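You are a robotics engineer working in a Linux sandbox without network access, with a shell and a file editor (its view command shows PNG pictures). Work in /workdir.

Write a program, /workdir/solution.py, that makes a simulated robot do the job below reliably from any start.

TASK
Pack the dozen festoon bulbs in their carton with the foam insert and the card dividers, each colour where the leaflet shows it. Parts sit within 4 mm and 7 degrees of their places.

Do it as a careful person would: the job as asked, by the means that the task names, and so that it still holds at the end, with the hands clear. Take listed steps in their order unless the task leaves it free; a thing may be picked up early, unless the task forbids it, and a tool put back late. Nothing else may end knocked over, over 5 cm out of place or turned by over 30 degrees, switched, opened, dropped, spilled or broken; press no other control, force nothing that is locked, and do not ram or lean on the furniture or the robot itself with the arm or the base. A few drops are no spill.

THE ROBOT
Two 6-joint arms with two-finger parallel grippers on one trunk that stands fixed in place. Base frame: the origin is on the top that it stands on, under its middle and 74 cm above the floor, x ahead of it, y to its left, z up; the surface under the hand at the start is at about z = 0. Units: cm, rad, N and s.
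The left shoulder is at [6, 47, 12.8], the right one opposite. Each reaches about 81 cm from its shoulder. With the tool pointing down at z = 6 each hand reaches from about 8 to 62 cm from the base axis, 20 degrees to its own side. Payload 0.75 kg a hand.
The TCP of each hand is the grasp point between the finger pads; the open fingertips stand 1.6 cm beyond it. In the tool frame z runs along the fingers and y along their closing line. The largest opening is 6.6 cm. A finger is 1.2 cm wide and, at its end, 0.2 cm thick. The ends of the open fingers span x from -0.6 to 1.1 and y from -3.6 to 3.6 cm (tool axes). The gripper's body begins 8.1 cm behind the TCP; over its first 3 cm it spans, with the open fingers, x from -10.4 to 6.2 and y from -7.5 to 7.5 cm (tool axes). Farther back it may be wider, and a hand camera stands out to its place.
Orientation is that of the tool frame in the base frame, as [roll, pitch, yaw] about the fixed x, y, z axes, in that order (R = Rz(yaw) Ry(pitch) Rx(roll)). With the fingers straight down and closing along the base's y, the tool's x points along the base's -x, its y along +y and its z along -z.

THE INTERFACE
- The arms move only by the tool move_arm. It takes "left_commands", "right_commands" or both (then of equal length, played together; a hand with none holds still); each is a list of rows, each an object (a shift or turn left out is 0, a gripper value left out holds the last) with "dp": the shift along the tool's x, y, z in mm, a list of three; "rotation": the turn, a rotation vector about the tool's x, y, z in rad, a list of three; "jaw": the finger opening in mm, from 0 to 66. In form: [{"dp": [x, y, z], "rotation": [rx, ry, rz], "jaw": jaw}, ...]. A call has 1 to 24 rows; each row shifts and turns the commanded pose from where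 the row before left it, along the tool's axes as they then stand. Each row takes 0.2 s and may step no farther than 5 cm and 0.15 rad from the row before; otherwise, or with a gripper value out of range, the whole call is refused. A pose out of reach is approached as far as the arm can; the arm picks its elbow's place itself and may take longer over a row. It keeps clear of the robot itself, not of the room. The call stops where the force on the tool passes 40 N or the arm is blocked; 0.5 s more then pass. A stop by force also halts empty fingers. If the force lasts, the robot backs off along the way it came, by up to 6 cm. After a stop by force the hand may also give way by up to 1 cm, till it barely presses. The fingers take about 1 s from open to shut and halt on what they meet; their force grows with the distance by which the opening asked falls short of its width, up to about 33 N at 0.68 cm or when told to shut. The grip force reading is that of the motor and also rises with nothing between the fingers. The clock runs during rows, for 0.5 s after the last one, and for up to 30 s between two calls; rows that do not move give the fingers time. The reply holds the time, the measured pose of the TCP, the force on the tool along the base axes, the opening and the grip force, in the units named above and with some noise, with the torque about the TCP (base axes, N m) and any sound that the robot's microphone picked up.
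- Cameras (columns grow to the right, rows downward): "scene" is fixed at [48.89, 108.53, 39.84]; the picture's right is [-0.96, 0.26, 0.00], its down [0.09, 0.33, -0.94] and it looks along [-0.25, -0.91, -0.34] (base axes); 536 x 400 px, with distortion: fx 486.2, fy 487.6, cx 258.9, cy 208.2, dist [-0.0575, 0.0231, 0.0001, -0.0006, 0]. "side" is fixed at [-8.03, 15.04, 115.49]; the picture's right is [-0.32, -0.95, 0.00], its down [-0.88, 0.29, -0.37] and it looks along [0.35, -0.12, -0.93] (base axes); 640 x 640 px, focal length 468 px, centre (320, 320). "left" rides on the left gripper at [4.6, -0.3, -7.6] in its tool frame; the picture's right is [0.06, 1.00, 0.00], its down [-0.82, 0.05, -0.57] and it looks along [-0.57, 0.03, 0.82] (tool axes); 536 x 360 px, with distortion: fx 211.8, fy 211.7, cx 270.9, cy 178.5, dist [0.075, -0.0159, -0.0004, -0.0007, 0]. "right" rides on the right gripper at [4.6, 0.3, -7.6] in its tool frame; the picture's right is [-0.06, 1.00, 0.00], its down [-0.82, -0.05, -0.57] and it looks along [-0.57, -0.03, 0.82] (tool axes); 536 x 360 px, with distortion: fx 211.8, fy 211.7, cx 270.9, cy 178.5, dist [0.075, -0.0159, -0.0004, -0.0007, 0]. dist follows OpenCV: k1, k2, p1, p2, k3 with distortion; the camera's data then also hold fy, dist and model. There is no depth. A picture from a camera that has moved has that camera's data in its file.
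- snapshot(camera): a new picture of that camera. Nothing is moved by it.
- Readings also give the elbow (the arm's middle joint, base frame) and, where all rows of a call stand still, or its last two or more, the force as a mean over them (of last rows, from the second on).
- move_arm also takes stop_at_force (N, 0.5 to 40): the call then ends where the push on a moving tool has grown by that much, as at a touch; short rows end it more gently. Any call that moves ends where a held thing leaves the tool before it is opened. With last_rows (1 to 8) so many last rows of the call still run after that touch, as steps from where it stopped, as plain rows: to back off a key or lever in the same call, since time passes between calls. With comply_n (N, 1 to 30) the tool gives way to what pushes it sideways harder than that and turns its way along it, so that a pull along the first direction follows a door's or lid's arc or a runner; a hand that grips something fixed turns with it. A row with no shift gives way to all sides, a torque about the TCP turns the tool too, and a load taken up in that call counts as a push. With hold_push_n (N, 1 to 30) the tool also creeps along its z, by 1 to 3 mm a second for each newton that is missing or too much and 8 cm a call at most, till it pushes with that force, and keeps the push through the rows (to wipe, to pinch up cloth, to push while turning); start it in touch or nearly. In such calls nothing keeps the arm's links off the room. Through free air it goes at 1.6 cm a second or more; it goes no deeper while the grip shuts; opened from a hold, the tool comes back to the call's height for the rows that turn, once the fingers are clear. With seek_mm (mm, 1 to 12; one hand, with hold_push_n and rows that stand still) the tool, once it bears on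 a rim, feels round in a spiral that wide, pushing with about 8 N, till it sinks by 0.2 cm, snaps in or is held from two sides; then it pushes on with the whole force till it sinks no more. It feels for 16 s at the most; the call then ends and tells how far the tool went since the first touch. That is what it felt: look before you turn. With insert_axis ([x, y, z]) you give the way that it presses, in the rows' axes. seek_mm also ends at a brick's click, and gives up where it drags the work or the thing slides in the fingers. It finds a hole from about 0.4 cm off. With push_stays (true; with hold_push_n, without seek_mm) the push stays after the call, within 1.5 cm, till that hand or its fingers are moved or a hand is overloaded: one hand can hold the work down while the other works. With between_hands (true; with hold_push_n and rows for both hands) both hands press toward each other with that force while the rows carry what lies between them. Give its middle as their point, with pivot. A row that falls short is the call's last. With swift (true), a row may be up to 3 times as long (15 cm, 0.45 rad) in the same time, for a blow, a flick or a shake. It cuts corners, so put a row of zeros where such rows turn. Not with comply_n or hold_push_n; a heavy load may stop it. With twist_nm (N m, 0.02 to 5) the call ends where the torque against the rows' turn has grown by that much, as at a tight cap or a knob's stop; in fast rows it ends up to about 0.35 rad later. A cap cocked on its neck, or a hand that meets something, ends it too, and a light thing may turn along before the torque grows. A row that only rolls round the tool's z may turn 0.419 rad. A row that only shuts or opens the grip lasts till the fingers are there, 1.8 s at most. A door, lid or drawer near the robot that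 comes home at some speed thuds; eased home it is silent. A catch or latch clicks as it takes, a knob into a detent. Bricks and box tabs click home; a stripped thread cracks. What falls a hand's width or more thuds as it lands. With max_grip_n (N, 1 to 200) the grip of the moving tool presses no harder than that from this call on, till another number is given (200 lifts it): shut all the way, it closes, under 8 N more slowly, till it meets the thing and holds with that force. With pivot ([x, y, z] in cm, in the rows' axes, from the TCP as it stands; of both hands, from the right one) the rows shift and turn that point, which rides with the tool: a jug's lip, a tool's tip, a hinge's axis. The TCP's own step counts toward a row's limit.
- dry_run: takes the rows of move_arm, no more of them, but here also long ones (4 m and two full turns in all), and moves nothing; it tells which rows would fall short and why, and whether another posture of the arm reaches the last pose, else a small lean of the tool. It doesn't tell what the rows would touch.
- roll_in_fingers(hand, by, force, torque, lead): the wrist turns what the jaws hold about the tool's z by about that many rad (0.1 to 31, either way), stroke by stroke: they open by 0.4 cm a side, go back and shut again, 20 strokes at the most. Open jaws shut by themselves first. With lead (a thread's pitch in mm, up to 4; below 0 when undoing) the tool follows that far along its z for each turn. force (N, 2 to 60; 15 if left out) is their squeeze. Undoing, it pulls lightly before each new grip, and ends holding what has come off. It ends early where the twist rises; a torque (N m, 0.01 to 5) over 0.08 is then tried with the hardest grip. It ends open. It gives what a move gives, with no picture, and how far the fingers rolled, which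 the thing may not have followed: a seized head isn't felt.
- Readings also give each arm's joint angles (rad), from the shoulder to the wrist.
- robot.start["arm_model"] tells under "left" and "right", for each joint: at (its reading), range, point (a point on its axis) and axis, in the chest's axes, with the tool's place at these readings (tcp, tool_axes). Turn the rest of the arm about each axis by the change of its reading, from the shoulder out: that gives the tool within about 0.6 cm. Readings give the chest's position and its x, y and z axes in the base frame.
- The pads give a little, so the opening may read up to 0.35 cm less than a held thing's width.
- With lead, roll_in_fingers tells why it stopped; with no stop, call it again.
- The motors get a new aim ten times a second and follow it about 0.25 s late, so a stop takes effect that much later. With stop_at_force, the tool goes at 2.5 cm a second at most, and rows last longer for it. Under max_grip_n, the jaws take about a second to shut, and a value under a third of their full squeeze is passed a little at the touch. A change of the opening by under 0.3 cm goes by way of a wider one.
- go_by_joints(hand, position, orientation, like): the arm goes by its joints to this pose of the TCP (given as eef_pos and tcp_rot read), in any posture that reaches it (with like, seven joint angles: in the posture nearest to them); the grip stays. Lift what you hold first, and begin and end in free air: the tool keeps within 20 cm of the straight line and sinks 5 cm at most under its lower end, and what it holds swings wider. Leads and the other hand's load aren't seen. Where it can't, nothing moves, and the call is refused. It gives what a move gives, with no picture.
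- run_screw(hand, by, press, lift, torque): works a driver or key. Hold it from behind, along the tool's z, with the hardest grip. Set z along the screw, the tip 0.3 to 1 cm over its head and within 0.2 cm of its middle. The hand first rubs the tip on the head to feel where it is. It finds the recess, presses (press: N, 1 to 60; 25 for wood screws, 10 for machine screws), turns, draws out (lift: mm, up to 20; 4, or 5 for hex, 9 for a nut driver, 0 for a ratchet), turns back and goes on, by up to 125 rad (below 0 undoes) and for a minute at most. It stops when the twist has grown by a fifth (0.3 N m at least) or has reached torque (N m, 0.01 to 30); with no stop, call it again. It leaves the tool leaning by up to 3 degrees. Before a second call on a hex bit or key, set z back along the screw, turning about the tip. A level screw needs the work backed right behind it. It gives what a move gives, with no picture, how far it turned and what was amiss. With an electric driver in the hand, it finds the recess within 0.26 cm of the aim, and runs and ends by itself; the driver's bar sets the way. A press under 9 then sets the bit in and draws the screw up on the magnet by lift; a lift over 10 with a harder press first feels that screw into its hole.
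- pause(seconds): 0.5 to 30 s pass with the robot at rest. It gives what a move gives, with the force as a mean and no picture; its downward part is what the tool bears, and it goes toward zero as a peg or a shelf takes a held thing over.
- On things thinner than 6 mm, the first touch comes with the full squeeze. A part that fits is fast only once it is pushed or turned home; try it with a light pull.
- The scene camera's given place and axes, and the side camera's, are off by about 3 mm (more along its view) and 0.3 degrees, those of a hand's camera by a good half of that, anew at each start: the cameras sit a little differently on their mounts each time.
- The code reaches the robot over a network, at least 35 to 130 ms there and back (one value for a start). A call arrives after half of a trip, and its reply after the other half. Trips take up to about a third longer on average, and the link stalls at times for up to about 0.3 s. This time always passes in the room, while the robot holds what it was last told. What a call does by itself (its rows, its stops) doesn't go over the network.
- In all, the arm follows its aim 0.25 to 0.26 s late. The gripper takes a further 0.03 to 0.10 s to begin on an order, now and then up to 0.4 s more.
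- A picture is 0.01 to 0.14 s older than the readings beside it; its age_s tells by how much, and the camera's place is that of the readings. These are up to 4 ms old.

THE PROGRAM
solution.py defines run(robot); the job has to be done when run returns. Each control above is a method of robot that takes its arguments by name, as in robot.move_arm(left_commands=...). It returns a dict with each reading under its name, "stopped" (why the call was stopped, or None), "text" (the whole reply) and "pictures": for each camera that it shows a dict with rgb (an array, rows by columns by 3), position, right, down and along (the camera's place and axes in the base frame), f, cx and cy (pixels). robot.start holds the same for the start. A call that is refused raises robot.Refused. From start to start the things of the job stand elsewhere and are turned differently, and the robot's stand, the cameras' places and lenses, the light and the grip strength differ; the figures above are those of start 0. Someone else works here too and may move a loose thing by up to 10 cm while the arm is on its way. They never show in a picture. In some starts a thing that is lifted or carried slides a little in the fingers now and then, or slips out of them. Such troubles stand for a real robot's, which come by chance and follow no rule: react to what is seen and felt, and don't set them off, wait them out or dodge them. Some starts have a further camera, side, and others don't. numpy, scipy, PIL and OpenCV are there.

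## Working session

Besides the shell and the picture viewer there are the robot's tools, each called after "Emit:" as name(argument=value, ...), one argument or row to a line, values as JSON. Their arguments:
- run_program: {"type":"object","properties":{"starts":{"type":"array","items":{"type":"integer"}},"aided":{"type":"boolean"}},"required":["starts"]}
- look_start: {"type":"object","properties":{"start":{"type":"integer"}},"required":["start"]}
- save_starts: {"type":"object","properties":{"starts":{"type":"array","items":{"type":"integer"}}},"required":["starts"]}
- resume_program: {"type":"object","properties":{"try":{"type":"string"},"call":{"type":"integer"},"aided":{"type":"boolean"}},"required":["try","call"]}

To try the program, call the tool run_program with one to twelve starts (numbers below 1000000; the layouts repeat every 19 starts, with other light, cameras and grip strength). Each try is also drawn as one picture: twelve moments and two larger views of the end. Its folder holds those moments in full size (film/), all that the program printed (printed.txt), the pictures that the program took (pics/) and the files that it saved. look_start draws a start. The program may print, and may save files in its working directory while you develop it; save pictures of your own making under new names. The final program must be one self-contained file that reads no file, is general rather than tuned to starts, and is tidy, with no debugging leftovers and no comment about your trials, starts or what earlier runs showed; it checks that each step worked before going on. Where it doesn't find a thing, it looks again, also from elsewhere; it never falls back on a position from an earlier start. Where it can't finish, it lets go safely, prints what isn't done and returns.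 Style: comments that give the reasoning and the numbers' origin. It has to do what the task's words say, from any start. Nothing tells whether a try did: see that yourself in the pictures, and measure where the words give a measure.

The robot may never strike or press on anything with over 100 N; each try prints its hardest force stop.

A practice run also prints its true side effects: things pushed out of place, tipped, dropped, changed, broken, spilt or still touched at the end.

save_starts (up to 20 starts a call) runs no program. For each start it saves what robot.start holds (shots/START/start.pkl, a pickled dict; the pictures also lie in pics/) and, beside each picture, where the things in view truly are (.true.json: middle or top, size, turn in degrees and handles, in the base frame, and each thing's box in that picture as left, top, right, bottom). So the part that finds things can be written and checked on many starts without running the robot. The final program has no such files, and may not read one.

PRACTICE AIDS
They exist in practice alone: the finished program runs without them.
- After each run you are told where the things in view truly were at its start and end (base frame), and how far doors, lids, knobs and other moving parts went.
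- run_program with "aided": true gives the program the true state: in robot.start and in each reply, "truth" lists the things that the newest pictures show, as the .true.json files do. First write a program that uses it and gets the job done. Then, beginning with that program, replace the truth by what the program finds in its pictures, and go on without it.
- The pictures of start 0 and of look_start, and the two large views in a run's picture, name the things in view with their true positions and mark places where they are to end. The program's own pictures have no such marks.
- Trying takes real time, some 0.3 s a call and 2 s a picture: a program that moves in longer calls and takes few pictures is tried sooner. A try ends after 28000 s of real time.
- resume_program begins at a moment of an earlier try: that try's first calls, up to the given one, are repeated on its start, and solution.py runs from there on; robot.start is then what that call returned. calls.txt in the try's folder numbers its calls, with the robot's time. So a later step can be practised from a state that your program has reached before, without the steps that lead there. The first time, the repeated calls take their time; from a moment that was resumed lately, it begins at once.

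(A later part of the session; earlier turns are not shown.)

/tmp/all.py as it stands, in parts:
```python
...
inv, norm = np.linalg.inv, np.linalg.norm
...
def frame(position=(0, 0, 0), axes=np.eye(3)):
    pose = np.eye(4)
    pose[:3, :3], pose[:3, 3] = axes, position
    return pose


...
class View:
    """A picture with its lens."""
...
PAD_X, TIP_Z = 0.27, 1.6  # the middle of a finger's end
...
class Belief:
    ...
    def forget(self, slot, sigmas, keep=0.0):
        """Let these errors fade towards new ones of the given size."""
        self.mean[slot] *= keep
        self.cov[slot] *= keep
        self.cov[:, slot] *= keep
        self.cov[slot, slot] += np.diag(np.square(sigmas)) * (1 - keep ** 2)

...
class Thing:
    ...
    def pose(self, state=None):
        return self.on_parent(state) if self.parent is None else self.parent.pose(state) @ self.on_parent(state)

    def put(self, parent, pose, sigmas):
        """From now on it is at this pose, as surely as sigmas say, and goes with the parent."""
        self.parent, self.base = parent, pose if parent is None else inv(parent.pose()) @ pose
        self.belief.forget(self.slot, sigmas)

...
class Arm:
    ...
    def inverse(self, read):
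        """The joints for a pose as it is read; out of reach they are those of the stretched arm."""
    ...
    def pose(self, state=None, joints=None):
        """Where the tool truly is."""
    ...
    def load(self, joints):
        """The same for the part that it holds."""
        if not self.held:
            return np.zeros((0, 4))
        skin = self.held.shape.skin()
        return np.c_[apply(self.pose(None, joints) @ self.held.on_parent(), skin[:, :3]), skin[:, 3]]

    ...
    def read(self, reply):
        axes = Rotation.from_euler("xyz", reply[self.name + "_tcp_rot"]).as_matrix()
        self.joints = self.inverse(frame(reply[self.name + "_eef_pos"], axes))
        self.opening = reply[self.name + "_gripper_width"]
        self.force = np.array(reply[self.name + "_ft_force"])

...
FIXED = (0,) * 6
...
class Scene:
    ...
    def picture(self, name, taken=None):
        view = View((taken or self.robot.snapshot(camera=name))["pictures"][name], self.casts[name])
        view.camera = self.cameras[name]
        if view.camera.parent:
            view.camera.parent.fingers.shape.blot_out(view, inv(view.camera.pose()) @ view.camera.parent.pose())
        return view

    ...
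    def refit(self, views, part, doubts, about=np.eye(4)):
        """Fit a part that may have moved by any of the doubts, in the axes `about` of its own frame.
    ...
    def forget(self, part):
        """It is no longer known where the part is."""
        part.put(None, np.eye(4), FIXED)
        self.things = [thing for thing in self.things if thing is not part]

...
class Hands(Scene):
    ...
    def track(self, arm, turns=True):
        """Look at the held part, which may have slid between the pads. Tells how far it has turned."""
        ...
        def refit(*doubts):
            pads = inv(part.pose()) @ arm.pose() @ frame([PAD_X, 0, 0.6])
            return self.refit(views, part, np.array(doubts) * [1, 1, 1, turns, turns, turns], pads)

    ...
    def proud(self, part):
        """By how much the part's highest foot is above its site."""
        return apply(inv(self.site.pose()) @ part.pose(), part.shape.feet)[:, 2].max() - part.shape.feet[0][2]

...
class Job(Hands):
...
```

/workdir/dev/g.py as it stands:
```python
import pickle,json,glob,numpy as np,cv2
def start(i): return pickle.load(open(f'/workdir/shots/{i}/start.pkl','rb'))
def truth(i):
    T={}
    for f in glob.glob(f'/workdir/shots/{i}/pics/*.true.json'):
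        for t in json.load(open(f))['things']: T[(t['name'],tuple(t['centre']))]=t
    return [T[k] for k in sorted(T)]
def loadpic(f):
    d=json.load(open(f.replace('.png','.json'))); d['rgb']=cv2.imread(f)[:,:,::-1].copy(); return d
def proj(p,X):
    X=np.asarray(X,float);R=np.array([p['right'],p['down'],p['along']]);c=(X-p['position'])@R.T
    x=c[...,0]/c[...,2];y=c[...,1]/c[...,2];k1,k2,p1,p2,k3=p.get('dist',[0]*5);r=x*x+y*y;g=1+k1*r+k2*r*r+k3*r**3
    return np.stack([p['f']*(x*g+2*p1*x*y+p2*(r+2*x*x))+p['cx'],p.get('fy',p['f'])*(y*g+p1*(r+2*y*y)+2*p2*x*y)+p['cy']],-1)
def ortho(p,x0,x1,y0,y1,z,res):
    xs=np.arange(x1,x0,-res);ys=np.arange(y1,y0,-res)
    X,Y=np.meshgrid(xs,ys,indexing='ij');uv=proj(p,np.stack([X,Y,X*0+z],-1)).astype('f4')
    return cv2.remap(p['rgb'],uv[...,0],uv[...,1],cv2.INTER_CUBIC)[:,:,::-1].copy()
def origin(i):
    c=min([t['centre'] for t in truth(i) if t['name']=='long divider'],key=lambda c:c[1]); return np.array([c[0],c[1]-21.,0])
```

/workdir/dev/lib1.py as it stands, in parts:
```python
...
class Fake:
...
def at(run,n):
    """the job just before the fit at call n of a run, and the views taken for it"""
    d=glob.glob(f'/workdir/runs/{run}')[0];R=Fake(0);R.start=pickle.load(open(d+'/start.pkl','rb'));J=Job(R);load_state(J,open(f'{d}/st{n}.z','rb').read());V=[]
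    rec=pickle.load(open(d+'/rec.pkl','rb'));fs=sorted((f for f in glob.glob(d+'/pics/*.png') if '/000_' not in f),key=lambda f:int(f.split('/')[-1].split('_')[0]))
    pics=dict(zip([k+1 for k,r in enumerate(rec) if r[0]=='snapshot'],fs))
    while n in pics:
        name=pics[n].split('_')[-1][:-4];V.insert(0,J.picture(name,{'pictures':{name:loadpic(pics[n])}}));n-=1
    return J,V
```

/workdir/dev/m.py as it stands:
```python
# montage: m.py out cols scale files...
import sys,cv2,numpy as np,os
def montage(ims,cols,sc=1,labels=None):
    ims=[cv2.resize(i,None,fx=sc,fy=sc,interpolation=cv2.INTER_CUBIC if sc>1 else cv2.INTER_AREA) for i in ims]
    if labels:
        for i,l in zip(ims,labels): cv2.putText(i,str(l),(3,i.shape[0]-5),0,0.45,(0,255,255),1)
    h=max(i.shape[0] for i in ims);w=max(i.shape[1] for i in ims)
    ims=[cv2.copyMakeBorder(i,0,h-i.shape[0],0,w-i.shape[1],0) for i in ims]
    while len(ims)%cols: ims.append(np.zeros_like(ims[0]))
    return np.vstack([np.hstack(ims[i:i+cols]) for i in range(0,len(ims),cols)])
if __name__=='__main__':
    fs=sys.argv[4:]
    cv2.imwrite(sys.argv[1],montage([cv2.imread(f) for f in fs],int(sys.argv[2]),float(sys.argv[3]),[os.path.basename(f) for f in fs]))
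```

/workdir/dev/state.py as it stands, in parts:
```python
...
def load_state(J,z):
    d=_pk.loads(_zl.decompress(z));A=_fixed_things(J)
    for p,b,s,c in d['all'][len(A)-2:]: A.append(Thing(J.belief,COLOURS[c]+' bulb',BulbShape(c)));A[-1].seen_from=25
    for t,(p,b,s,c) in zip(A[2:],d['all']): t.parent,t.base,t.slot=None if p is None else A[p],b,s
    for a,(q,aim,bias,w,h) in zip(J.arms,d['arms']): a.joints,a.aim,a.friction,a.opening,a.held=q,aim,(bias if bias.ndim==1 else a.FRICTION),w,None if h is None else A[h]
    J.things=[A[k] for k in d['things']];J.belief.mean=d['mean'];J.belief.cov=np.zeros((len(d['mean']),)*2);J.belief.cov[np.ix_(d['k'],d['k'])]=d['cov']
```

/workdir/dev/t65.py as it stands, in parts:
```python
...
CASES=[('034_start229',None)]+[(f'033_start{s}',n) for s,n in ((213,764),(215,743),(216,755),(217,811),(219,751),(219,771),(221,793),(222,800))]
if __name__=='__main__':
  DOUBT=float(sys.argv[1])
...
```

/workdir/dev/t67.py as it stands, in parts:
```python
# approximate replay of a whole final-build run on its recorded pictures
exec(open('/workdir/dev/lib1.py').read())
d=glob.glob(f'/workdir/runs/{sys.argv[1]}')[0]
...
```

View /workdir/v/a.png

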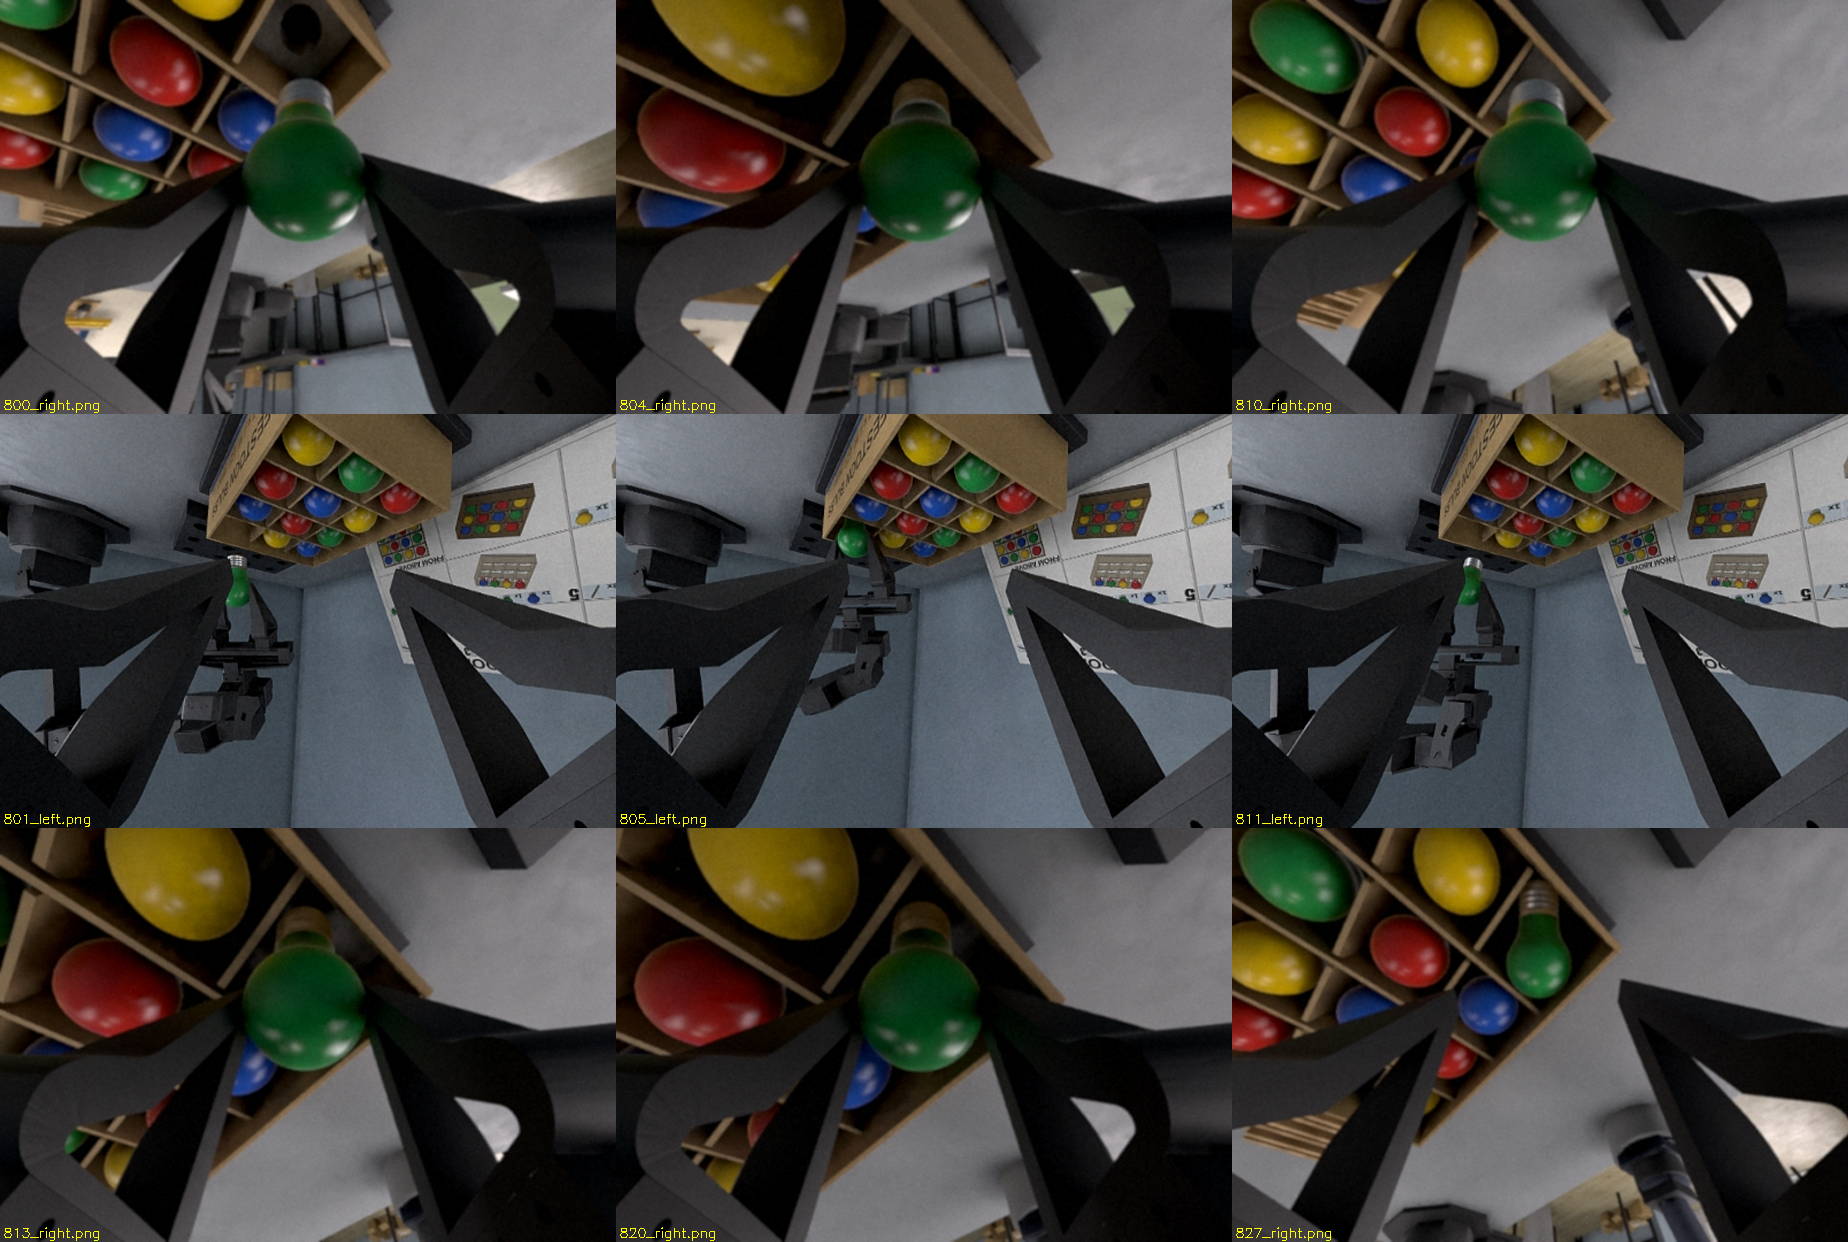

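```bash
cd /workdir; cat dev/state.py; ls /tmp/st_036_start235_* | wc -l; nproc; cat > dev/t68.py <<'EOF'
# scores of the swing hypotheses at stored track states
exec(open('/workdir/dev/lib1.py').read())
def setup(run,n):
    st,casts,fs=pickle.load(open(f'/tmp/st_{run}_{n}.pkl','rb'))
    d=f'/workdir/runs/{run}';cam=lambda f:f.split('_')[-1][:-4]
    R=Fake(0);J=Job(R);load_state(J,st);J.casts=casts
    V=[]
    for f in fs[:2]:
        a=getattr(J,cam(f));p=loadpic(f);b=a.joints;a.joints=a.inverse(View(p).told@inv(a.mount));J.belief.forget(a.rest,a.REST,np.exp(-norm(a.joints-b)))
        V.append(J.picture(cam(f),{'pictures':{cam(f):p}}))
    return J,V
if __name__=='__main__':
  for n in sys.argv[2:]:
    J,V=setup(sys.argv[1],n);arm=J.right;part=arm.held
    part.put(arm,part.pose(),FIXED)
    b=J.belief.mean.copy(),J.belief.cov.copy();print(n,'in hand axis',(inv(arm.pose())@part.pose())[:3,2])
    for ang,db in [(0,[0.02, 0.01, 0.02, 0.003, 0.004, 0.003])]+[(a,[0.4, 0.02, 0.6, 0.02, 0.1, 0.02]) for a in (0,-.2,.2,-.4,.4,-.8,.8)]:
        J.belief.mean,J.belief.cov=b[0].copy(),b[1].copy();t=time.time()
        J.belief.mean[part.slot][3:]=ang*arm.pose()[:3,1]@part.pose()[:3,:3]
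        s=J.refit(V,part,[db],inv(part.pose())@arm.pose()@frame([PAD_X,0,.6]));ax=(inv(arm.pose())@part.pose())[:3,2]
        print('  ',ang,'share %.2f met %d'%(s,part.met),'swing %.2f'%np.arctan2(ax[0],-ax[2]),'%.1fs'%(time.time()-t))
EOF
python dev/t68.py 036_start235 800 804 810 813 820
```

```text
import pickle as _pk, zlib as _zl
def _fixed_things(J): return [J.left,J.right,J.left.camera,J.right.camera,J.left.fingers,J.right.fingers,J.feet,J.bench,J.carton,J.tray,J.rack,*J.cards,J.leaflet,J.foam,J.site,*[J.cameras[n] for n in J.fixed]]
def dump_state(J):
    A=_fixed_things(J)+J.bulbs;ix=lambda t:None if t is None else A.index(t);k=np.flatnonzero(np.diag(J.belief.cov))
    return _zl.compress(_pk.dumps(dict(mean=J.belief.mean,k=k,cov=J.belief.cov[np.ix_(k,k)],things=[ix(t) for t in J.things],
      arms=[(a.joints,a.aim,a.friction,a.opening,ix(a.held)) for a in J.arms],all=[(ix(t.parent),t.base,t.slot,getattr(t.shape,'colour',None)) for t in A[2:]])))
def load_state(J,z):
    d=_pk.loads(_zl.decompress(z));A=_fixed_things(J)
    for p,b,s,c in d['all'][len(A)-2:]: A.append(Thing(J.belief,COLOURS[c]+' bulb',BulbShape(c)));A[-1].seen_from=25
    for t,(p,b,s,c) in zip(A[2:],d['all']): t.parent,t.base,t.slot=None if p is None else A[p],b,s
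    for a,(q,aim,bias,w,h) in zip(J.arms,d['arms']): a.joints,a.aim,a.friction,a.opening,a.held=q,aim,(bias if bias.ndim==1 else a.FRICTION),w,None if h is None else A[h]
    J.things=[A[k] for k in d['things']];J.belief.mean=d['mean'];J.belief.cov=np.zeros((len(d['mean']),)*2);J.belief.cov[np.ix_(d['k'],d['k'])]=d['cov']
58
2
800 in hand axis [-0.342 -0.007 -0.94 ]
   0 share 0.78 met 63 swing -0.35 1.5s
   0 share 0.75 met 61 swing -0.34 2.3s
   -0.2 share 0.61 met 39 swing -0.18 2.4s
   0.2 share 0.61 met 54 swing -0.34 2.3s
   -0.4 share 0.73 met 44 swing -0.01 2.9s
   0.4 share 0.46 met 42 swing -0.49 1.5s
   -0.8 share 0.74 met 43 swing 0.45 2.3s
   0.8 share 0.32 met 30 swing -1.15 1.7s
804 in hand axis [-0.342 -0.007 -0.94 ]
   0 share 0.46 met 39 swing -0.35 1.4s
   0 share 0.51 met 47 swing -0.42 1.8s
   -0.2 share 0.51 met 34 swing -0.07 2.0s
   0.2 share 0.48 met 45 swing -0.43 1.9s
   -0.4 share 0.63 met 40 swing 0.03 1.9s
   0.4 share 0.34 met 33 swing -0.75 1.4s
   -0.8 share 0.61 met 41 swing 0.47 1.7s
   0.8 share 0.37 met 33 swing -1.15 1.7s
810 in hand axis [ 0.027 -0.005 -1.   ]
   0 share 0.63 met 37 swing 0.03 1.6s
   0 share 0.61 met 36 swing 0.05 2.6s
   -0.2 share 0.65 met 39 swing 0.21 2.0s
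   0.2 share 0.62 met 45 swing -0.39 1.9s
   -0.4 share 0.66 met 39 swing 0.42 2.3s
   0.4 share 0.72 met 62 swing -0.42 1.9s
   -0.8 share 0.67 met 38 swing 0.83 2.4s
   0.8 share 0.49 met 44 swing -0.54 2.4s
813 in hand axis [ 0.027 -0.006 -1.   ]
   0 share 0.56 met 35 swing 0.03 1.2s
   0 share 0.60 met 37 swing 0.02 2.1s
   -0.2 share 0.62 met 40 swing 0.22 2.0s
   0.2 share 0.54 met 38 swing -0.08 1.8s
   -0.4 share 0.62 met 39 swing 0.43 2.3s
   0.4 share 0.59 met 54 swing -0.40 2.0s
   -0.8 share 0.54 met 36 swing 0.85 2.3s
   0.8 share 0.42 met 39 swing -0.77 2.0s
820 in hand axis [ 0.027 -0.006 -1.   ]
   0 share 0.66 met 38 swing 0.03 1.6s
   0 share 0.68 met 40 swing 0.03 2.0s
   -0.2 share 0.72 met 44 swing 0.23 1.8s
   0.2 share 0.61 met 42 swing -0.07 1.7s
   -0.4 share 0.72 met 44 swing 0.44 1.8s
   0.4 share 0.54 met 50 swing -0.44 1.6s
   -0.8 share 0.69 met 43 swing 0.82 1.8s
   0.8 share 0.51 met 44 swing -0.52 1.6s
```

```bash
cd /workdir; cat dev/hook.py 2>/dev/null | cut -c1-260; cat dev/build.sh; grep -h -i "track" runs/035_start229/log.txt | tail -5 | cut -c1-260; ls runs/035_start229 | grep -c '^st'
```

```text
# ===== DEV HOOK (not in the final program) =====
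import time as _time, traceback as _tb, pickle as _pk, os as _os
np.set_printoptions(precision=2,suppress=True,linewidth=200)
_L=open('log.txt','w',buffering=1);_N=[0];_LAST={};_T0=_time.time()
def log(*a): print(_N[0],' '.join(' '.join(map(str,a)).split()).replace('[ ','['),file=_L)
def _draw(view,shapes,poses,sc=2):
    im=cv2.resize(view.rgb[:,:,::-1].clip(0,255).astype('u1'),None,fx=sc,fy=sc,interpolation=cv2.INTER_CUBIC)
    for k,s in enumerate(shapes):
        if not len(s.edges): continue
        P,px,n,look,ol=visible_edges(view,shapes,poses,k,5)
        if not len(P): continue
        w,su=edge_candidates(view,px,n,look,ol,6);m=(su*np.exp(-.5*(w/.7)**2)).max(1)
        for p,a in zip(px,m): cv2.circle(im,tuple((((p+.5)*sc-.5)*16).astype(int).tolist()),20,(0,255,0) if a>.12 else (255,0,255),-1,cv2.LINE_AA,4)
    return im
_align=align
def align(sights,poses_at,mean,cov):
    r=_align(sights,poses_at,mean,cov);_LAST.setdefault('a',(sights,poses_at(r[0])));return r
def _six(T):
    s=six_of(T);s[3:]=Rotation.from_matrix(T[:3,:3]).as_euler('xyz',degrees=True);return s
_fit=Scene.fit
def _s6(T): return ' '.join('%.2f'%x for x in _six(T)[:3])+' / '+' '.join('%.1f'%x for x in _six(T)[3:])
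def _f(self,views,things,*a,**k):
    _LAST.pop('a',None);rel=lambda t:inv(self.bench.pose())@t.pose()
    watch=[m.held for m in self.arms if m.held]or[x for x in [views[0].camera.parent] if x]+[t for t in things if hasattr(t.shape,'colour')][:1];b=[rel(x) for x in watch]
    if _LAST.get('n')!=_N[0]: _LAST['n']=_N[0];open(f'st{_N[0]}.z','wb').write(dump_state(self))
    r=_LAST['share']=_fit(self,views,things,*a,**k)
    log('FIT','+'.join(v.camera.name[:2] for v in views),' '.join(f'{t.name[:2]}{100*r[t]:.0f}' for t in self.things if t in r),*[f'| {x.name[:5]} {_s6(rel(x))} d{rel(x)[:3,3]-p[:3,3]} {np.degrees(norm(six_of(inv(p)@rel(x))[3:])):.1f}' for x,p in zip(watch,b)]
    if 'a' in _LAST:
        for (v,shp),p in zip(*_LAST['a']): cv2.imwrite(f'o{_N[0]:04d}_{v.camera.name}.jpg',_draw(v,shp,p),[1,85])
    return r
Scene.fit=_f
def _trace(cls,name):
    f=getattr(cls,name)
    def g(self,*a,**k):
        log('>',name,*[x.name if hasattr(x,'name') else x for x in a if hasattr(x,'name') or isinstance(x,(int,float,str))],'t=%.0f'%(_time.time()-_T0))
        try:
            r=f(self,*a,**k)
            if name=='sink' and not r: log('BLOCKED')
            if name=='check_seat': log('SEAT',a[0].name,_s6(inv(self.site.pose())@a[0].pose()))
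            return r
        except Trouble as e: log('TROUBLE in',name,e);raise
    setattr(cls,name,g)
for _n in [n for n in [*vars(Job),*vars(Hands)] if n[0]!='_' and n not in('strain','slot','proud','aim','workable','check_hold','bulb_grips','permitted','in_cell','turned_for_table','turned_for_cell','steps','persist','track') and callable(getattr(Job,n))]+['t
_track=Job.track
def _t(self,arm,*a,**k):
    p=arm.held;b=inv(arm.pose())@p.pose();r=_track(self,arm,*a,**k);d=inv(arm.pose())@p.pose()@inv(b)
    log('TRACK' if norm(d[:3,3])<.25 and norm(six_of(d)[3:])<.04 else 'SLID',p.name,'%.2f'%_LAST['share'].get(p,0),_s6(d),'proud %.2f'%self.proud(p));return r
Job.track=_t
_steer=Arm.steer
def _s(self,pose,points,*a,**k):
    n=_N[0];r=_steer(self,pose,np.array(points),*a,**k);m=self.miss(pose,points);log('steer',_N[0]-n,'miss',m.mean(0),'max %.2f'%norm(m,axis=1).max(),'F',self.force);return r
Arm.steer=_s
_follow=Arm.follow
def _fo(self,path,*a,**k):
    _follow(self,path,*a,**k);log('  mv',self.name,len(path),'dq',(path[-1]-self.joints)*1e3,'dp',self.forward(path[-1])[0][:3,3]-self.forward(self.joints)[0][:3,3],'F',self.force,'w',self.opening)
Arm.follow=_fo
class _Robot:
    def __init__(s,r): s.r=r;s.start=r.start;s.Refused=r.Refused;s.rec=[]
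    def __getattr__(s,n):
        def f(**k):
            r=getattr(s.r,n)(**k);_N[0]+=1;s.rec.append((n,k,{a:b for a,b in r.items() if a!='pictures'}))
            ex=[l for l in r['text'].split('\n') if not l.startswith(('left','right','chest','clock','hardest','stops so'))] if n!='snapshot' else []
            if ex or r.get('stopped'): log('!!',r.get('stopped'),ex)
            if n=='move_arm' and any('jaw' in x for h in('left','right') for x in k.get(h+'_commands',[])): log('jaw',[(r[h+'_gripper_width'],r[h+'_gripper_force']) for h in('left','right') if h+'_commands' in k])
            return r
        return f
_init=Scene.__init__
def _i(self,robot): _LAST['job']=self;_init(self,robot)
Scene.__init__=_i
_run=run
NOSIDE=0
def run(robot):
    R=_Robot(robot)
    if NOSIDE: R.start=dict(R.start,pictures={k:v for k,v in R.start['pictures'].items() if k!='side'})
    _pk.dump(dict(R.start),open('start.pkl','wb'))
    try: _run(R)
    except Exception: print(_tb.format_exc()[-900:]);log(_tb.format_exc())
    j=_LAST['job']
    for t in j.things: log('END',t.name,_six(inv(j.bench.pose())@t.pose()))
    log('bench',_six(j.bench.pose()));_pk.dump(R.rec,open('rec.pkl','wb'));print('calls',_N[0],'real %.0f s'%(_time.time()-_T0))
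STEPS=99
_steps=Job.steps
Job.steps=lambda self,chart:itertools.islice(_steps(self,chart),STEPS)
#!/bin/bash
cd /workdir; cat src/*.py > solution.py; [ "$1" = final ] || cat dev/state.py dev/hook.py >> solution.py; python3 -m py_compile solution.py && wc -l solution.py
631 TRACK blue bulb 0.71 -0.00 0.00 -0.01 / 0.1 -0.1 -0.0 proud 3.31
642 TRACK blue bulb 0.60 -0.01 0.00 -0.02 / 0.0 0.2 -0.0 proud 1.74
664 TRACK green bulb 0.71 0.01 -0.00 -0.01 / 0.0 0.2 -0.0 proud 10.17
667 TRACK green bulb 0.60 0.01 -0.01 -0.01 / -0.1 -0.2 0.0 proud 3.03
678 TRACK green bulb 0.49 0.01 0.00 -0.04 / 0.0 0.1 -0.0 proud 1.73
158
```

```bash
cd /workdir
for d in runs/02[0-9]_* runs/03[0-9]_*; do [ -f $d/log.txt ] && grep -E "(TRACK|SLID) \w+ bulb" $d/log.txt | sed "s|^|${d#runs/} |"; done > /tmp/tracks.txt; wc -l /tmp/tracks.txt
awk '{r=$12; if (r<0) r=-r; if (r>3.5) print}' /tmp/tracks.txt | cut -c1-130 | tail -70
python - <<'EOF'
import numpy as np
R=[l.split() for l in open('/tmp/tracks.txt')]
s=np.array([float(r[5]) for r in R]);p=np.array([float(r[-1]) for r in R])
for n,m in (('carry',p>8),('mouth',(p>2.6)&(p<4)),('in',p<2.6)): print(n,m.sum(),np.percentile(s[m],[0,1,5,25,50,75,95]),(s[m]<.5).sum())
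EOF
```

```text
1418 /tmp/tracks.txt
020_start49 707 SLID yellow bulb 0.80 -0.04 0.01 -0.04 / -0.1 5.3 0.1 proud 9.10
020_start52 647 SLID yellow bulb 0.76 0.16 0.02 -0.06 / 0.8 -9.6 -0.6 proud 1.54
020_start53 675 SLID yellow bulb 0.34 0.75 -0.03 0.00 / -3.5 -42.1 2.8 proud 2.92
020_start53 745 SLID red bulb 0.24 0.53 0.01 0.23 / 0.4 -35.4 0.0 proud 2.42
020_start53 753 SLID red bulb 0.88 -0.09 -0.00 -0.31 / -0.3 5.3 0.2 proud 1.83
020_start54 723 SLID blue bulb 0.22 0.52 -0.04 0.11 / -1.5 -33.6 0.9 proud 2.11
020_start62 388 SLID yellow bulb 0.73 0.12 0.00 -0.00 / -0.2 -6.1 0.6 proud 3.35
022_start55 37 SLID red bulb 0.80 0.00 -0.01 -0.02 / 0.3 -4.2 -0.8 proud 1.37
022_start55 104 SLID blue bulb 0.83 0.52 -0.06 0.09 / -5.4 5.6 4.9 proud 0.01
023_start91 649 SLID yellow bulb 0.54 -0.03 -0.01 0.21 / 1.0 -15.7 -1.3 proud 1.81
023_start91 659 SLID yellow bulb 0.61 0.49 0.02 0.14 / 0.2 -10.3 -0.4 proud 1.29
023_start91 728 SLID red bulb 0.19 0.44 -0.03 0.16 / -2.1 -30.7 1.4 proud 2.07
023_start93 630 SLID yellow bulb 0.71 0.16 -0.02 -0.06 / -0.0 -10.2 0.4 proud 1.32
023_start93 809 SLID green bulb 0.30 -0.04 -0.01 0.03 / -0.1 -5.6 -0.1 proud 3.03
033_start214 811 SLID yellow bulb 0.29 0.84 -0.01 0.31 / 4.1 -63.2 -4.1 proud 3.66
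033_start214 1000 SLID red bulb 0.83 -0.06 0.00 -0.09 / -0.2 4.3 0.0 proud 10.33
033_start214 1135 SLID blue bulb 0.80 -0.29 0.04 0.19 / 0.7 9.0 -1.5 proud 1.49
033_start215 440 SLID blue bulb 0.74 0.08 -0.03 -0.04 / -0.3 -4.4 0.2 proud 10.23
033_start222 689 SLID red bulb 0.30 0.40 -0.06 -0.20 / -2.6 -22.4 0.6 proud 2.08
035_start224 625 SLID yellow bulb 0.29 0.52 0.00 0.26 / 0.1 -48.6 -0.0 proud 3.36
035_start224 723 SLID red bulb 0.29 0.06 -0.01 -0.05 / 0.2 -4.4 -0.1 proud 1.55
035_start225 513 SLID blue bulb 0.26 0.70 0.01 0.01 / -0.2 -45.8 0.2 proud 3.03
carry 465 [0.04   0.6156 0.692  0.74   0.78   0.82   0.87  ] 2
mouth 454 [0.26   0.3053 0.55   0.65   0.74   0.81   0.87  ] 14
in 489 [0.19   0.3616 0.484  0.61   0.71   0.78   0.84  ] 32
```

```bash
cd /workdir; cat > dev/t69.py <<'EOF'
# the swing search, as track() runs it, at stored states: counts per hypothesis
exec(open('/workdir/dev/t68.py').read().split("if __name__")[0])
def probe(J,V,tag):
    arm=next(a for a in J.arms if a.held);part=arm.held;slid=[0.4, 0.02, 0.6, 0.02, 0.1, 0.02]
    sw=lambda:np.arctan2(*((inv(arm.pose())@part.pose())[:3,2][[0,2]]*[1,-1]))
    rf=lambda *d:J.refit(V,part,np.array(d),inv(part.pose())@arm.pose()@frame([PAD_X,0,.6]))
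    s0=sw();s=rf([0.02, 0.01, 0.02, 0.003, 0.004, 0.003],slid);out='%s z%.0f %.2f>%.2f sh%.2f |'%(tag,J.proud(part),s0,sw(),s)
    part.put(arm,part.pose(),FIXED);b=J.belief.mean.copy(),J.belief.cov.copy()
    for ang in (0,-.4,.4,-.8,.8,-1.2,1.2):
        J.belief.mean,J.belief.cov=b[0].copy(),b[1].copy()
        J.belief.mean[part.slot][3:]=ang*arm.pose()[:3,1]@part.pose()[:3,:3]
        s=rf(slid);out+=' %5.2f:%2d/%3d'%(sw(),part.met,part.met/max(s,.01))
    print(out,flush=True)
for a in sys.argv[1:]:
    run,n=a.split(':')
    try: probe(*(setup(run,n) if run.startswith('036') else at(run,int(n))),a.replace('_start','_'))
    except Exception as e: print(a,'ERR',repr(e)[:80])
EOF
export OMP_NUM_THREADS=1 OPENBLAS_NUM_THREADS=1
(python dev/t69.py 036_start235:804 036_start235:810 036_start235:813 023_start91:728 033_start214:811 033_start222:689 035_start224:625 035_start225:513 023_start93:809 035_start224:723 > /tmp/a1.txt &
python dev/t69.py $(awk '$6<0.56 && $NF>2.6 && $1 !~ /^02[0-2]/ {print $1":"$2}' /tmp/tracks.txt | grep -v -E '214:811|224:625|225:513|93:809' | head -14) > /tmp/a2.txt; wait); cat /tmp/a1.txt; echo; cat /tmp/a2.txt
```

```text
036_235:804 z3 -0.35>-0.35 sh0.46 | -0.35:32/ 86  0.03:40/ 64 -0.75:36/ 97  0.46:40/ 67 -1.15:32/ 88  0.85:40/ 72 -1.55:27/103
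036_235:810 z10 0.03>0.03 sh0.63 |  0.04:41/ 59  0.38:38/ 59 -0.42:61/ 86  0.83:41/ 57 -0.54:44/ 90  1.10:33/ 62 -1.10:39/ 90
036_235:813 z3 0.03>0.03 sh0.59 |  0.02:36/ 60  0.43:38/ 63 -0.39:54/ 93  0.83:40/ 66 -0.77:34/ 92  1.11:38/ 75 -1.17:32/ 95
023_91:728 z1 -0.77>-0.77 sh0.34 | -0.77:27/ 81 -0.24:38/ 71 -1.17:20/ 88  0.06:33/ 52 -1.57:22/ 94  0.40:34/ 62 -1.97:18/ 95
033_start214:811 ERR Trouble('the carton is not to be seen in its nest')
033_222:689 z2 -0.63>-0.63 sh0.35 | -0.63:41/ 99 -0.24:61/ 83 -1.03:33/104  0.13:45/ 70 -1.43:26/114  0.55:48/ 71 -1.83:34/122
035_224:625 z1 -0.93>-0.93 sh0.35 | -0.93:38/109 -0.53:42/104 -1.33:34/115 -0.08:45/ 72 -1.73:36/123  0.25:49/ 75 -2.13:37/135
035_225:513 z1 -0.77>-0.77 sh0.31 | -0.77:27/ 78 -0.37:24/ 69 -1.17:21/ 82  0.03:38/ 47 -1.57:18/ 87  0.43:38/ 47 -1.97:24/ 91
023_93:809 z3 -0.20>-0.20 sh0.48 | -0.10:38/ 73  0.20:40/ 65 -0.60:35/ 98  0.58:40/ 66 -1.00:33/ 92  0.96:34/ 70 -1.40:33/101
035_224:723 z2 -0.62>-0.62 sh0.38 | -0.54:39/ 90 -0.09:37/ 69 -1.02:31/ 93  0.18:49/ 60 -1.42:25/100  0.58:49/ 61 -1.82:33/111

023_85:712 z3 -0.34>-0.34 sh0.71 | -0.29:68/104  0.09:50/ 82 -0.76:54/116  0.30:54/ 82 -1.14:40/103  0.87:45/ 90 -1.54:45/120
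023_91:859 z3 -0.35>-0.35 sh0.55 | -0.39:48/ 87  0.03:38/ 63 -0.75:34/ 92  0.46:37/ 64 -1.15:33/ 85  0.79:42/ 71 -1.55:21/ 95
023_93:663 z3 -0.50>-0.50 sh0.40 | -0.50:41/111 -0.05:39/ 78 -0.90:37/111  0.32:43/ 85 -1.30:37/118  0.71:40/ 89 -1.70:43/135
023_93:777 z3 -0.35>-0.36 sh0.46 | -0.15:40/ 90  0.05:45/ 73 -0.76:42/108  0.44:46/ 76 -1.16:35/ 99  0.87:47/ 83 -1.56:34/112
033_213:752 z3 -0.35>-0.35 sh0.57 | -0.33:53/ 90  0.03:42/ 71 -0.75:43/107  0.43:37/ 72 -1.15:37/ 98  0.78:40/ 78 -1.55:25/102
033_start214:673 ERR Trouble('the carton is not to be seen in its nest')
033_215:690 z3 -0.51>-0.50 sh0.58 | -0.45:62/103 -0.05:37/ 69 -0.65:45/104  0.20:42/ 74 -1.30:26/ 98  0.71:43/ 83 -1.70:35/112
033_215:726 z3 -0.35>-0.34 sh0.55 | -0.33:45/ 84  0.06:40/ 64 -0.42:41/ 93  0.33:37/ 67 -1.14:28/ 94  0.86:41/ 68 -1.54:27/111
033_216:713 z3 -0.35>-0.35 sh0.64 | -0.35:38/ 92  0.04:47/ 69 -0.75:44/106  0.44:45/ 73 -1.15:39/ 94  0.95:50/ 80 -1.55:28/108
033_217:799 z3 -0.35>-0.35 sh0.57 | -0.40:52/ 94  0.04:43/ 69 -0.75:38/102  0.42:42/ 70 -1.15:37/ 95  0.83:42/ 75 -1.55:35/103
033_219:740 z3 -0.20>-0.21 sh0.58 | -0.06:37/ 73  0.17:39/ 65 -0.49:41/ 97  0.57:40/ 67 -1.01:32/ 96  1.00:40/ 74 -1.41:32/103
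033_start220:620 ERR Trouble('the carton is not to be seen in its nest')
033_start220:623 ERR Trouble('the carton is not to be seen in its nest')
033_start220:632 ERR Trouble('the carton is not to be seen in its nest')
```

```bash
cd /workdir; for s in 236 237 238 239 240 241 242 243 245 246; do echo "$s: $(cat runs/036_start$s/printed.txt | sed 's/Trying again: //' | tr '\n' '|')"; done; grep -l "not between" runs/*/printed.txt | while read f; do echo $f $(grep "not between" $f | cut -c15-40 | tr '\n' '|'); done
fs=""; for s in 236 237 238 239 240 241 242 243 245 246; do fs="$fs $(ls runs/036_start$s/pics/*_right.png | sort -V | tail -4 | sed -n '2p')"; done; python dev/m.py v/a.png 4 0.85 $fs
```

```text
236: The carton is packed.|
237: the blue bulb is not where it was.|The carton is packed.|
238: the right arm was stopped: stopped in row 5 (right hand): the held thing left the tool; the commanded pose is now the measured one.|The carton is packed.|
239: the long divider did not enter its slot.|the short divider did not enter its slot.|the right arm does not reach far enough.|the green bulb did not enter its hole.|The carton is packed.|
240: The carton is packed.|
241: the red bulb is not where it was.|The carton is packed.|
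242: the red bulb is not where it was.|The carton is packed.|
243: the long divider did not enter its slot.|there is no room to grip the red bulb.|The carton is packed.|
245: The carton is packed.|
246: the right arm was stopped: stopped in row 4 (right hand): the held thing left the tool; the commanded pose is now the measured one.|The carton is packed.|
runs/014_start20/printed.txt the red bulb is not betwee|the red bulb is not betwee|the red bulb is not betwee|the red bulb is not betwee|the red bulb is not betwee|the red bulb is not betwee|the blue bulb is not betwe|the blue bulb is not betwe|the blue bulb is not betwe|the blue bulb is not betwe|the blue bulb is not betwe|the blue bulb is not betwe|
runs/014_start27/printed.txt the red bulb is not betwee|the red bulb is not betwee|
runs/014_start32/printed.txt the green bulb is not betw|
runs/033_start220/printed.txt the yellow bulb is not bet|the yellow bulb is not bet|
```

View /workdir/v/a.png

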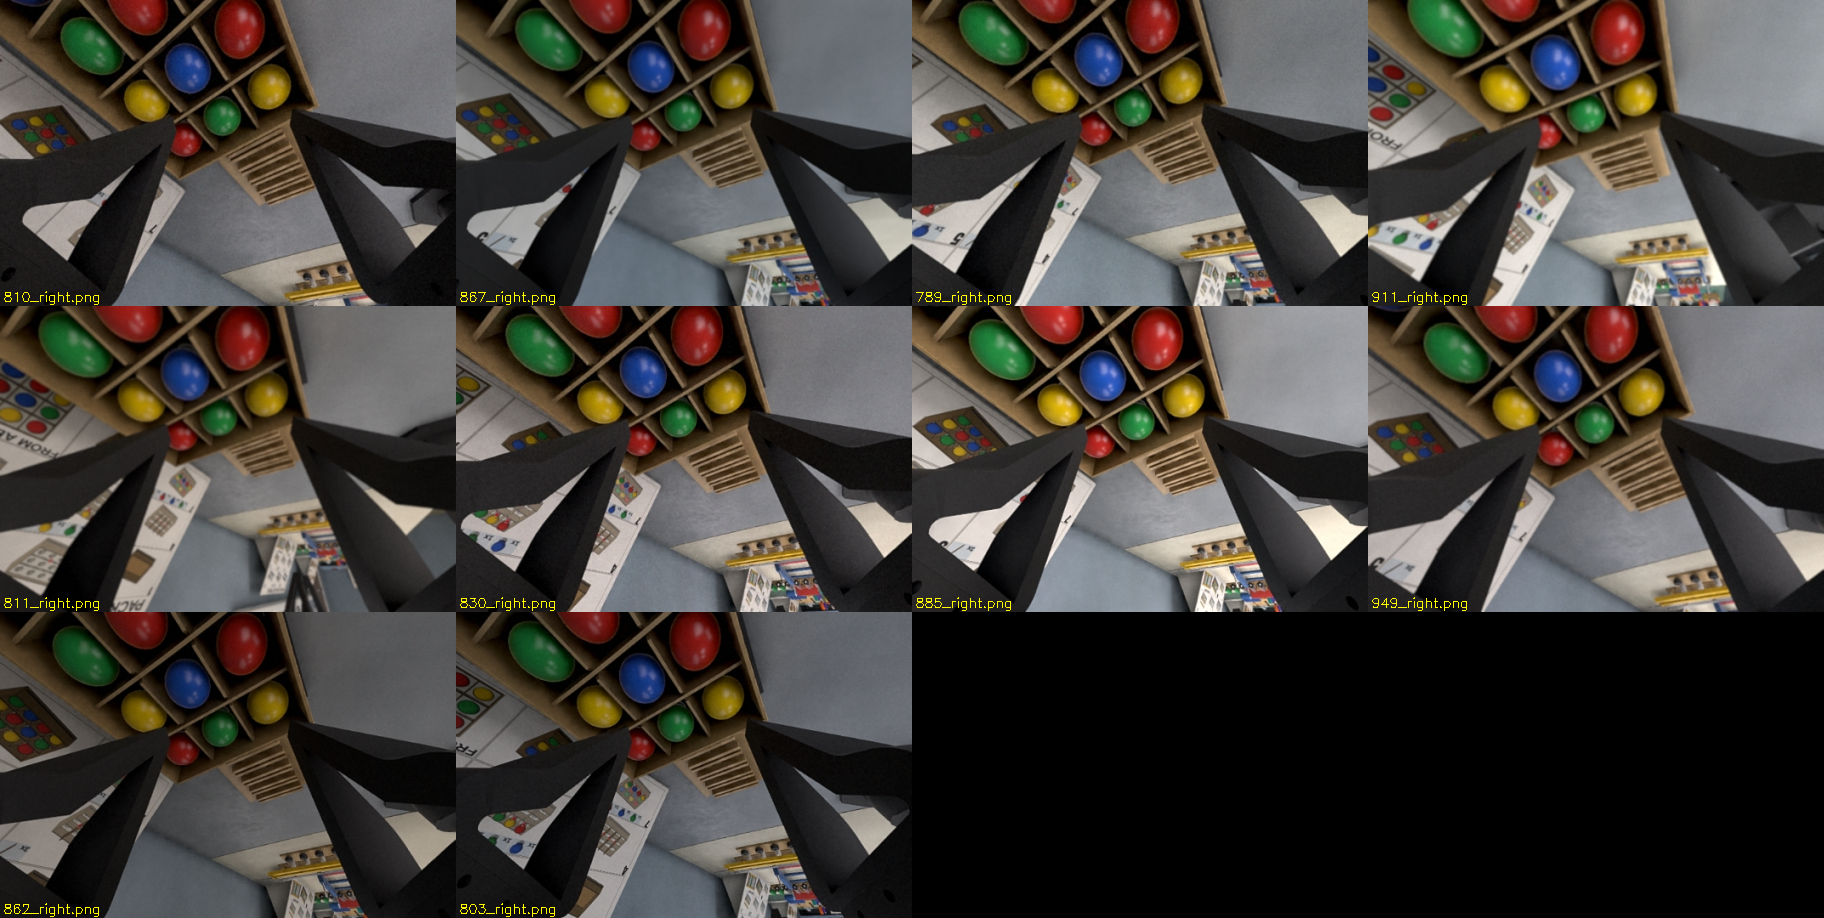

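```bash
cd /workdir; grep -l "held thing left" runs/*/printed.txt | while read f; do echo $f $(grep -c "held thing left" $f); done; for s in 238 246; do grep -v -E "^[0-9]+ [0-9.]+ s (move_arm|snapshot|dry_run)$" runs/036_start$s/calls.txt | head -5; done
python - <<'EOF'
import glob,json,re
for s in (238,246):
    fs=sorted(glob.glob(f'/workdir/runs/036_start{s}/pics/*.png'),key=lambda f:int(f.split('/')[-1].split('_')[0]))
    print(s,' '.join(f.split('/')[-1].split('_')[0]+f.split('_')[-1][0] for f in fs if int(f.split('/')[-1].split('_')[0])>330))
EOF
```

```text
runs/019_start33/printed.txt 1
runs/019_start43/printed.txt 1
runs/024_start100/printed.txt 1
runs/033_start218/printed.txt 1
runs/036_start238/printed.txt 1
runs/036_start246/printed.txt 1
238 333l 334r 336r 339r 342r 345r 349r 352r 356r 358r 363r 364l 366r 367l 373r 374l 380l 381r 383r 386r 388r 390r 396r 397l 399r 400l 409r 410l 415l 416r 420r 423r 426r 429r 434r 435l 437r 438l 445r 446l 451l 452r 454r 457r 464r 466r 472r 473l 475r 476l 481r 482l 487l 488r 495r 499r 501r 503r 508r 509l 512r 513l 520r 521l 527l 528r 531r 535r 540r 542r 547r 548l 551r 552l 558r 559l 564l 565r 567r 570r 572r 574r 578r 579l 582r 583l 589r 590l 595l 596r 598r 601r 603r 605r 610r 611l 614r 615l 622r 623l 628l 629r 635r 638r 640r 643r 649r 650l 652r 653l 662r 663l 668l 669r 673r 676r 678r 681r 685r 686l 688r 689l 694r 695l 700l 701r 708r 711r 713r 715r 721r 722l 724r 725l 735r 736l 741l 742r 744r 747r 750r 752r 756r 757l 759r 760l 765r 766l 772l 773r 776r 787r 789r 791r 793r
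246 331l 332r 334r 337r 340r 343r 345r 348r 352r 355r 357r 360r 364r 368r 370r 372r 378r 379l 382r 383l 388r 389l 394l 395r 397r 400r 403r 406r 410r 411l 413r 414l 424r 425l 431l 432r 434r 437r 439r 443r 447r 448l 450r 452l 456r 457l 462l 463r 465r 468r 473r 475r 481r 482l 484r 485l 492r 493l 498l 499r 501r 504r 506r 508r 514r 515l 517r 518l 524r 525l 530l 531r 533r 536r 538r 541r 545r 546l 548r 549l 554r 555l 560l 561r 564r 567r 569r 572r 576r 577l 579r 580l 588r 589l 594l 595r 599r 602r 606r 608r 613r 614l 616r 617l 624r 625l 630l 631r 642r 646r 648r 650r 655r 656l 658r 659l 666r 667l 672l 673r 680r 683r 685r 687r 693r 694l 696r 697l 703r 705l 710l 711r 716r 719r 721r 723r 730r 731l 734r 735l 742r 743l 748l 749r 752r 755r 757r 759r 767r 768l 770r 771l 778r 779l 784l 785r 789r 800r 803r 805r 807r
```

```bash
cd /workdir; P=runs/036_start238/pics; Q=runs/036_start246/pics; python dev/m.py v/a.png 4 0.8 $P/342_right.png $P/345_right.png $P/349_right.png $P/352_right.png $Q/345_right.png $Q/348_right.png $Q/352_right.png $Q/355_right.png $Q/357_right.png $Q/360_right.png $Q/364_right.png $Q/368_right.png; awk 'length>130 {print FILENAME":"FNR": "length}' src/*.py
```

```text
src/50_scene.py:260: 137
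src/70_job.py:345: 133
src/70_job.py:360: 131
src/70_job.py:370: 132
src/70_job.py:537: 131
```

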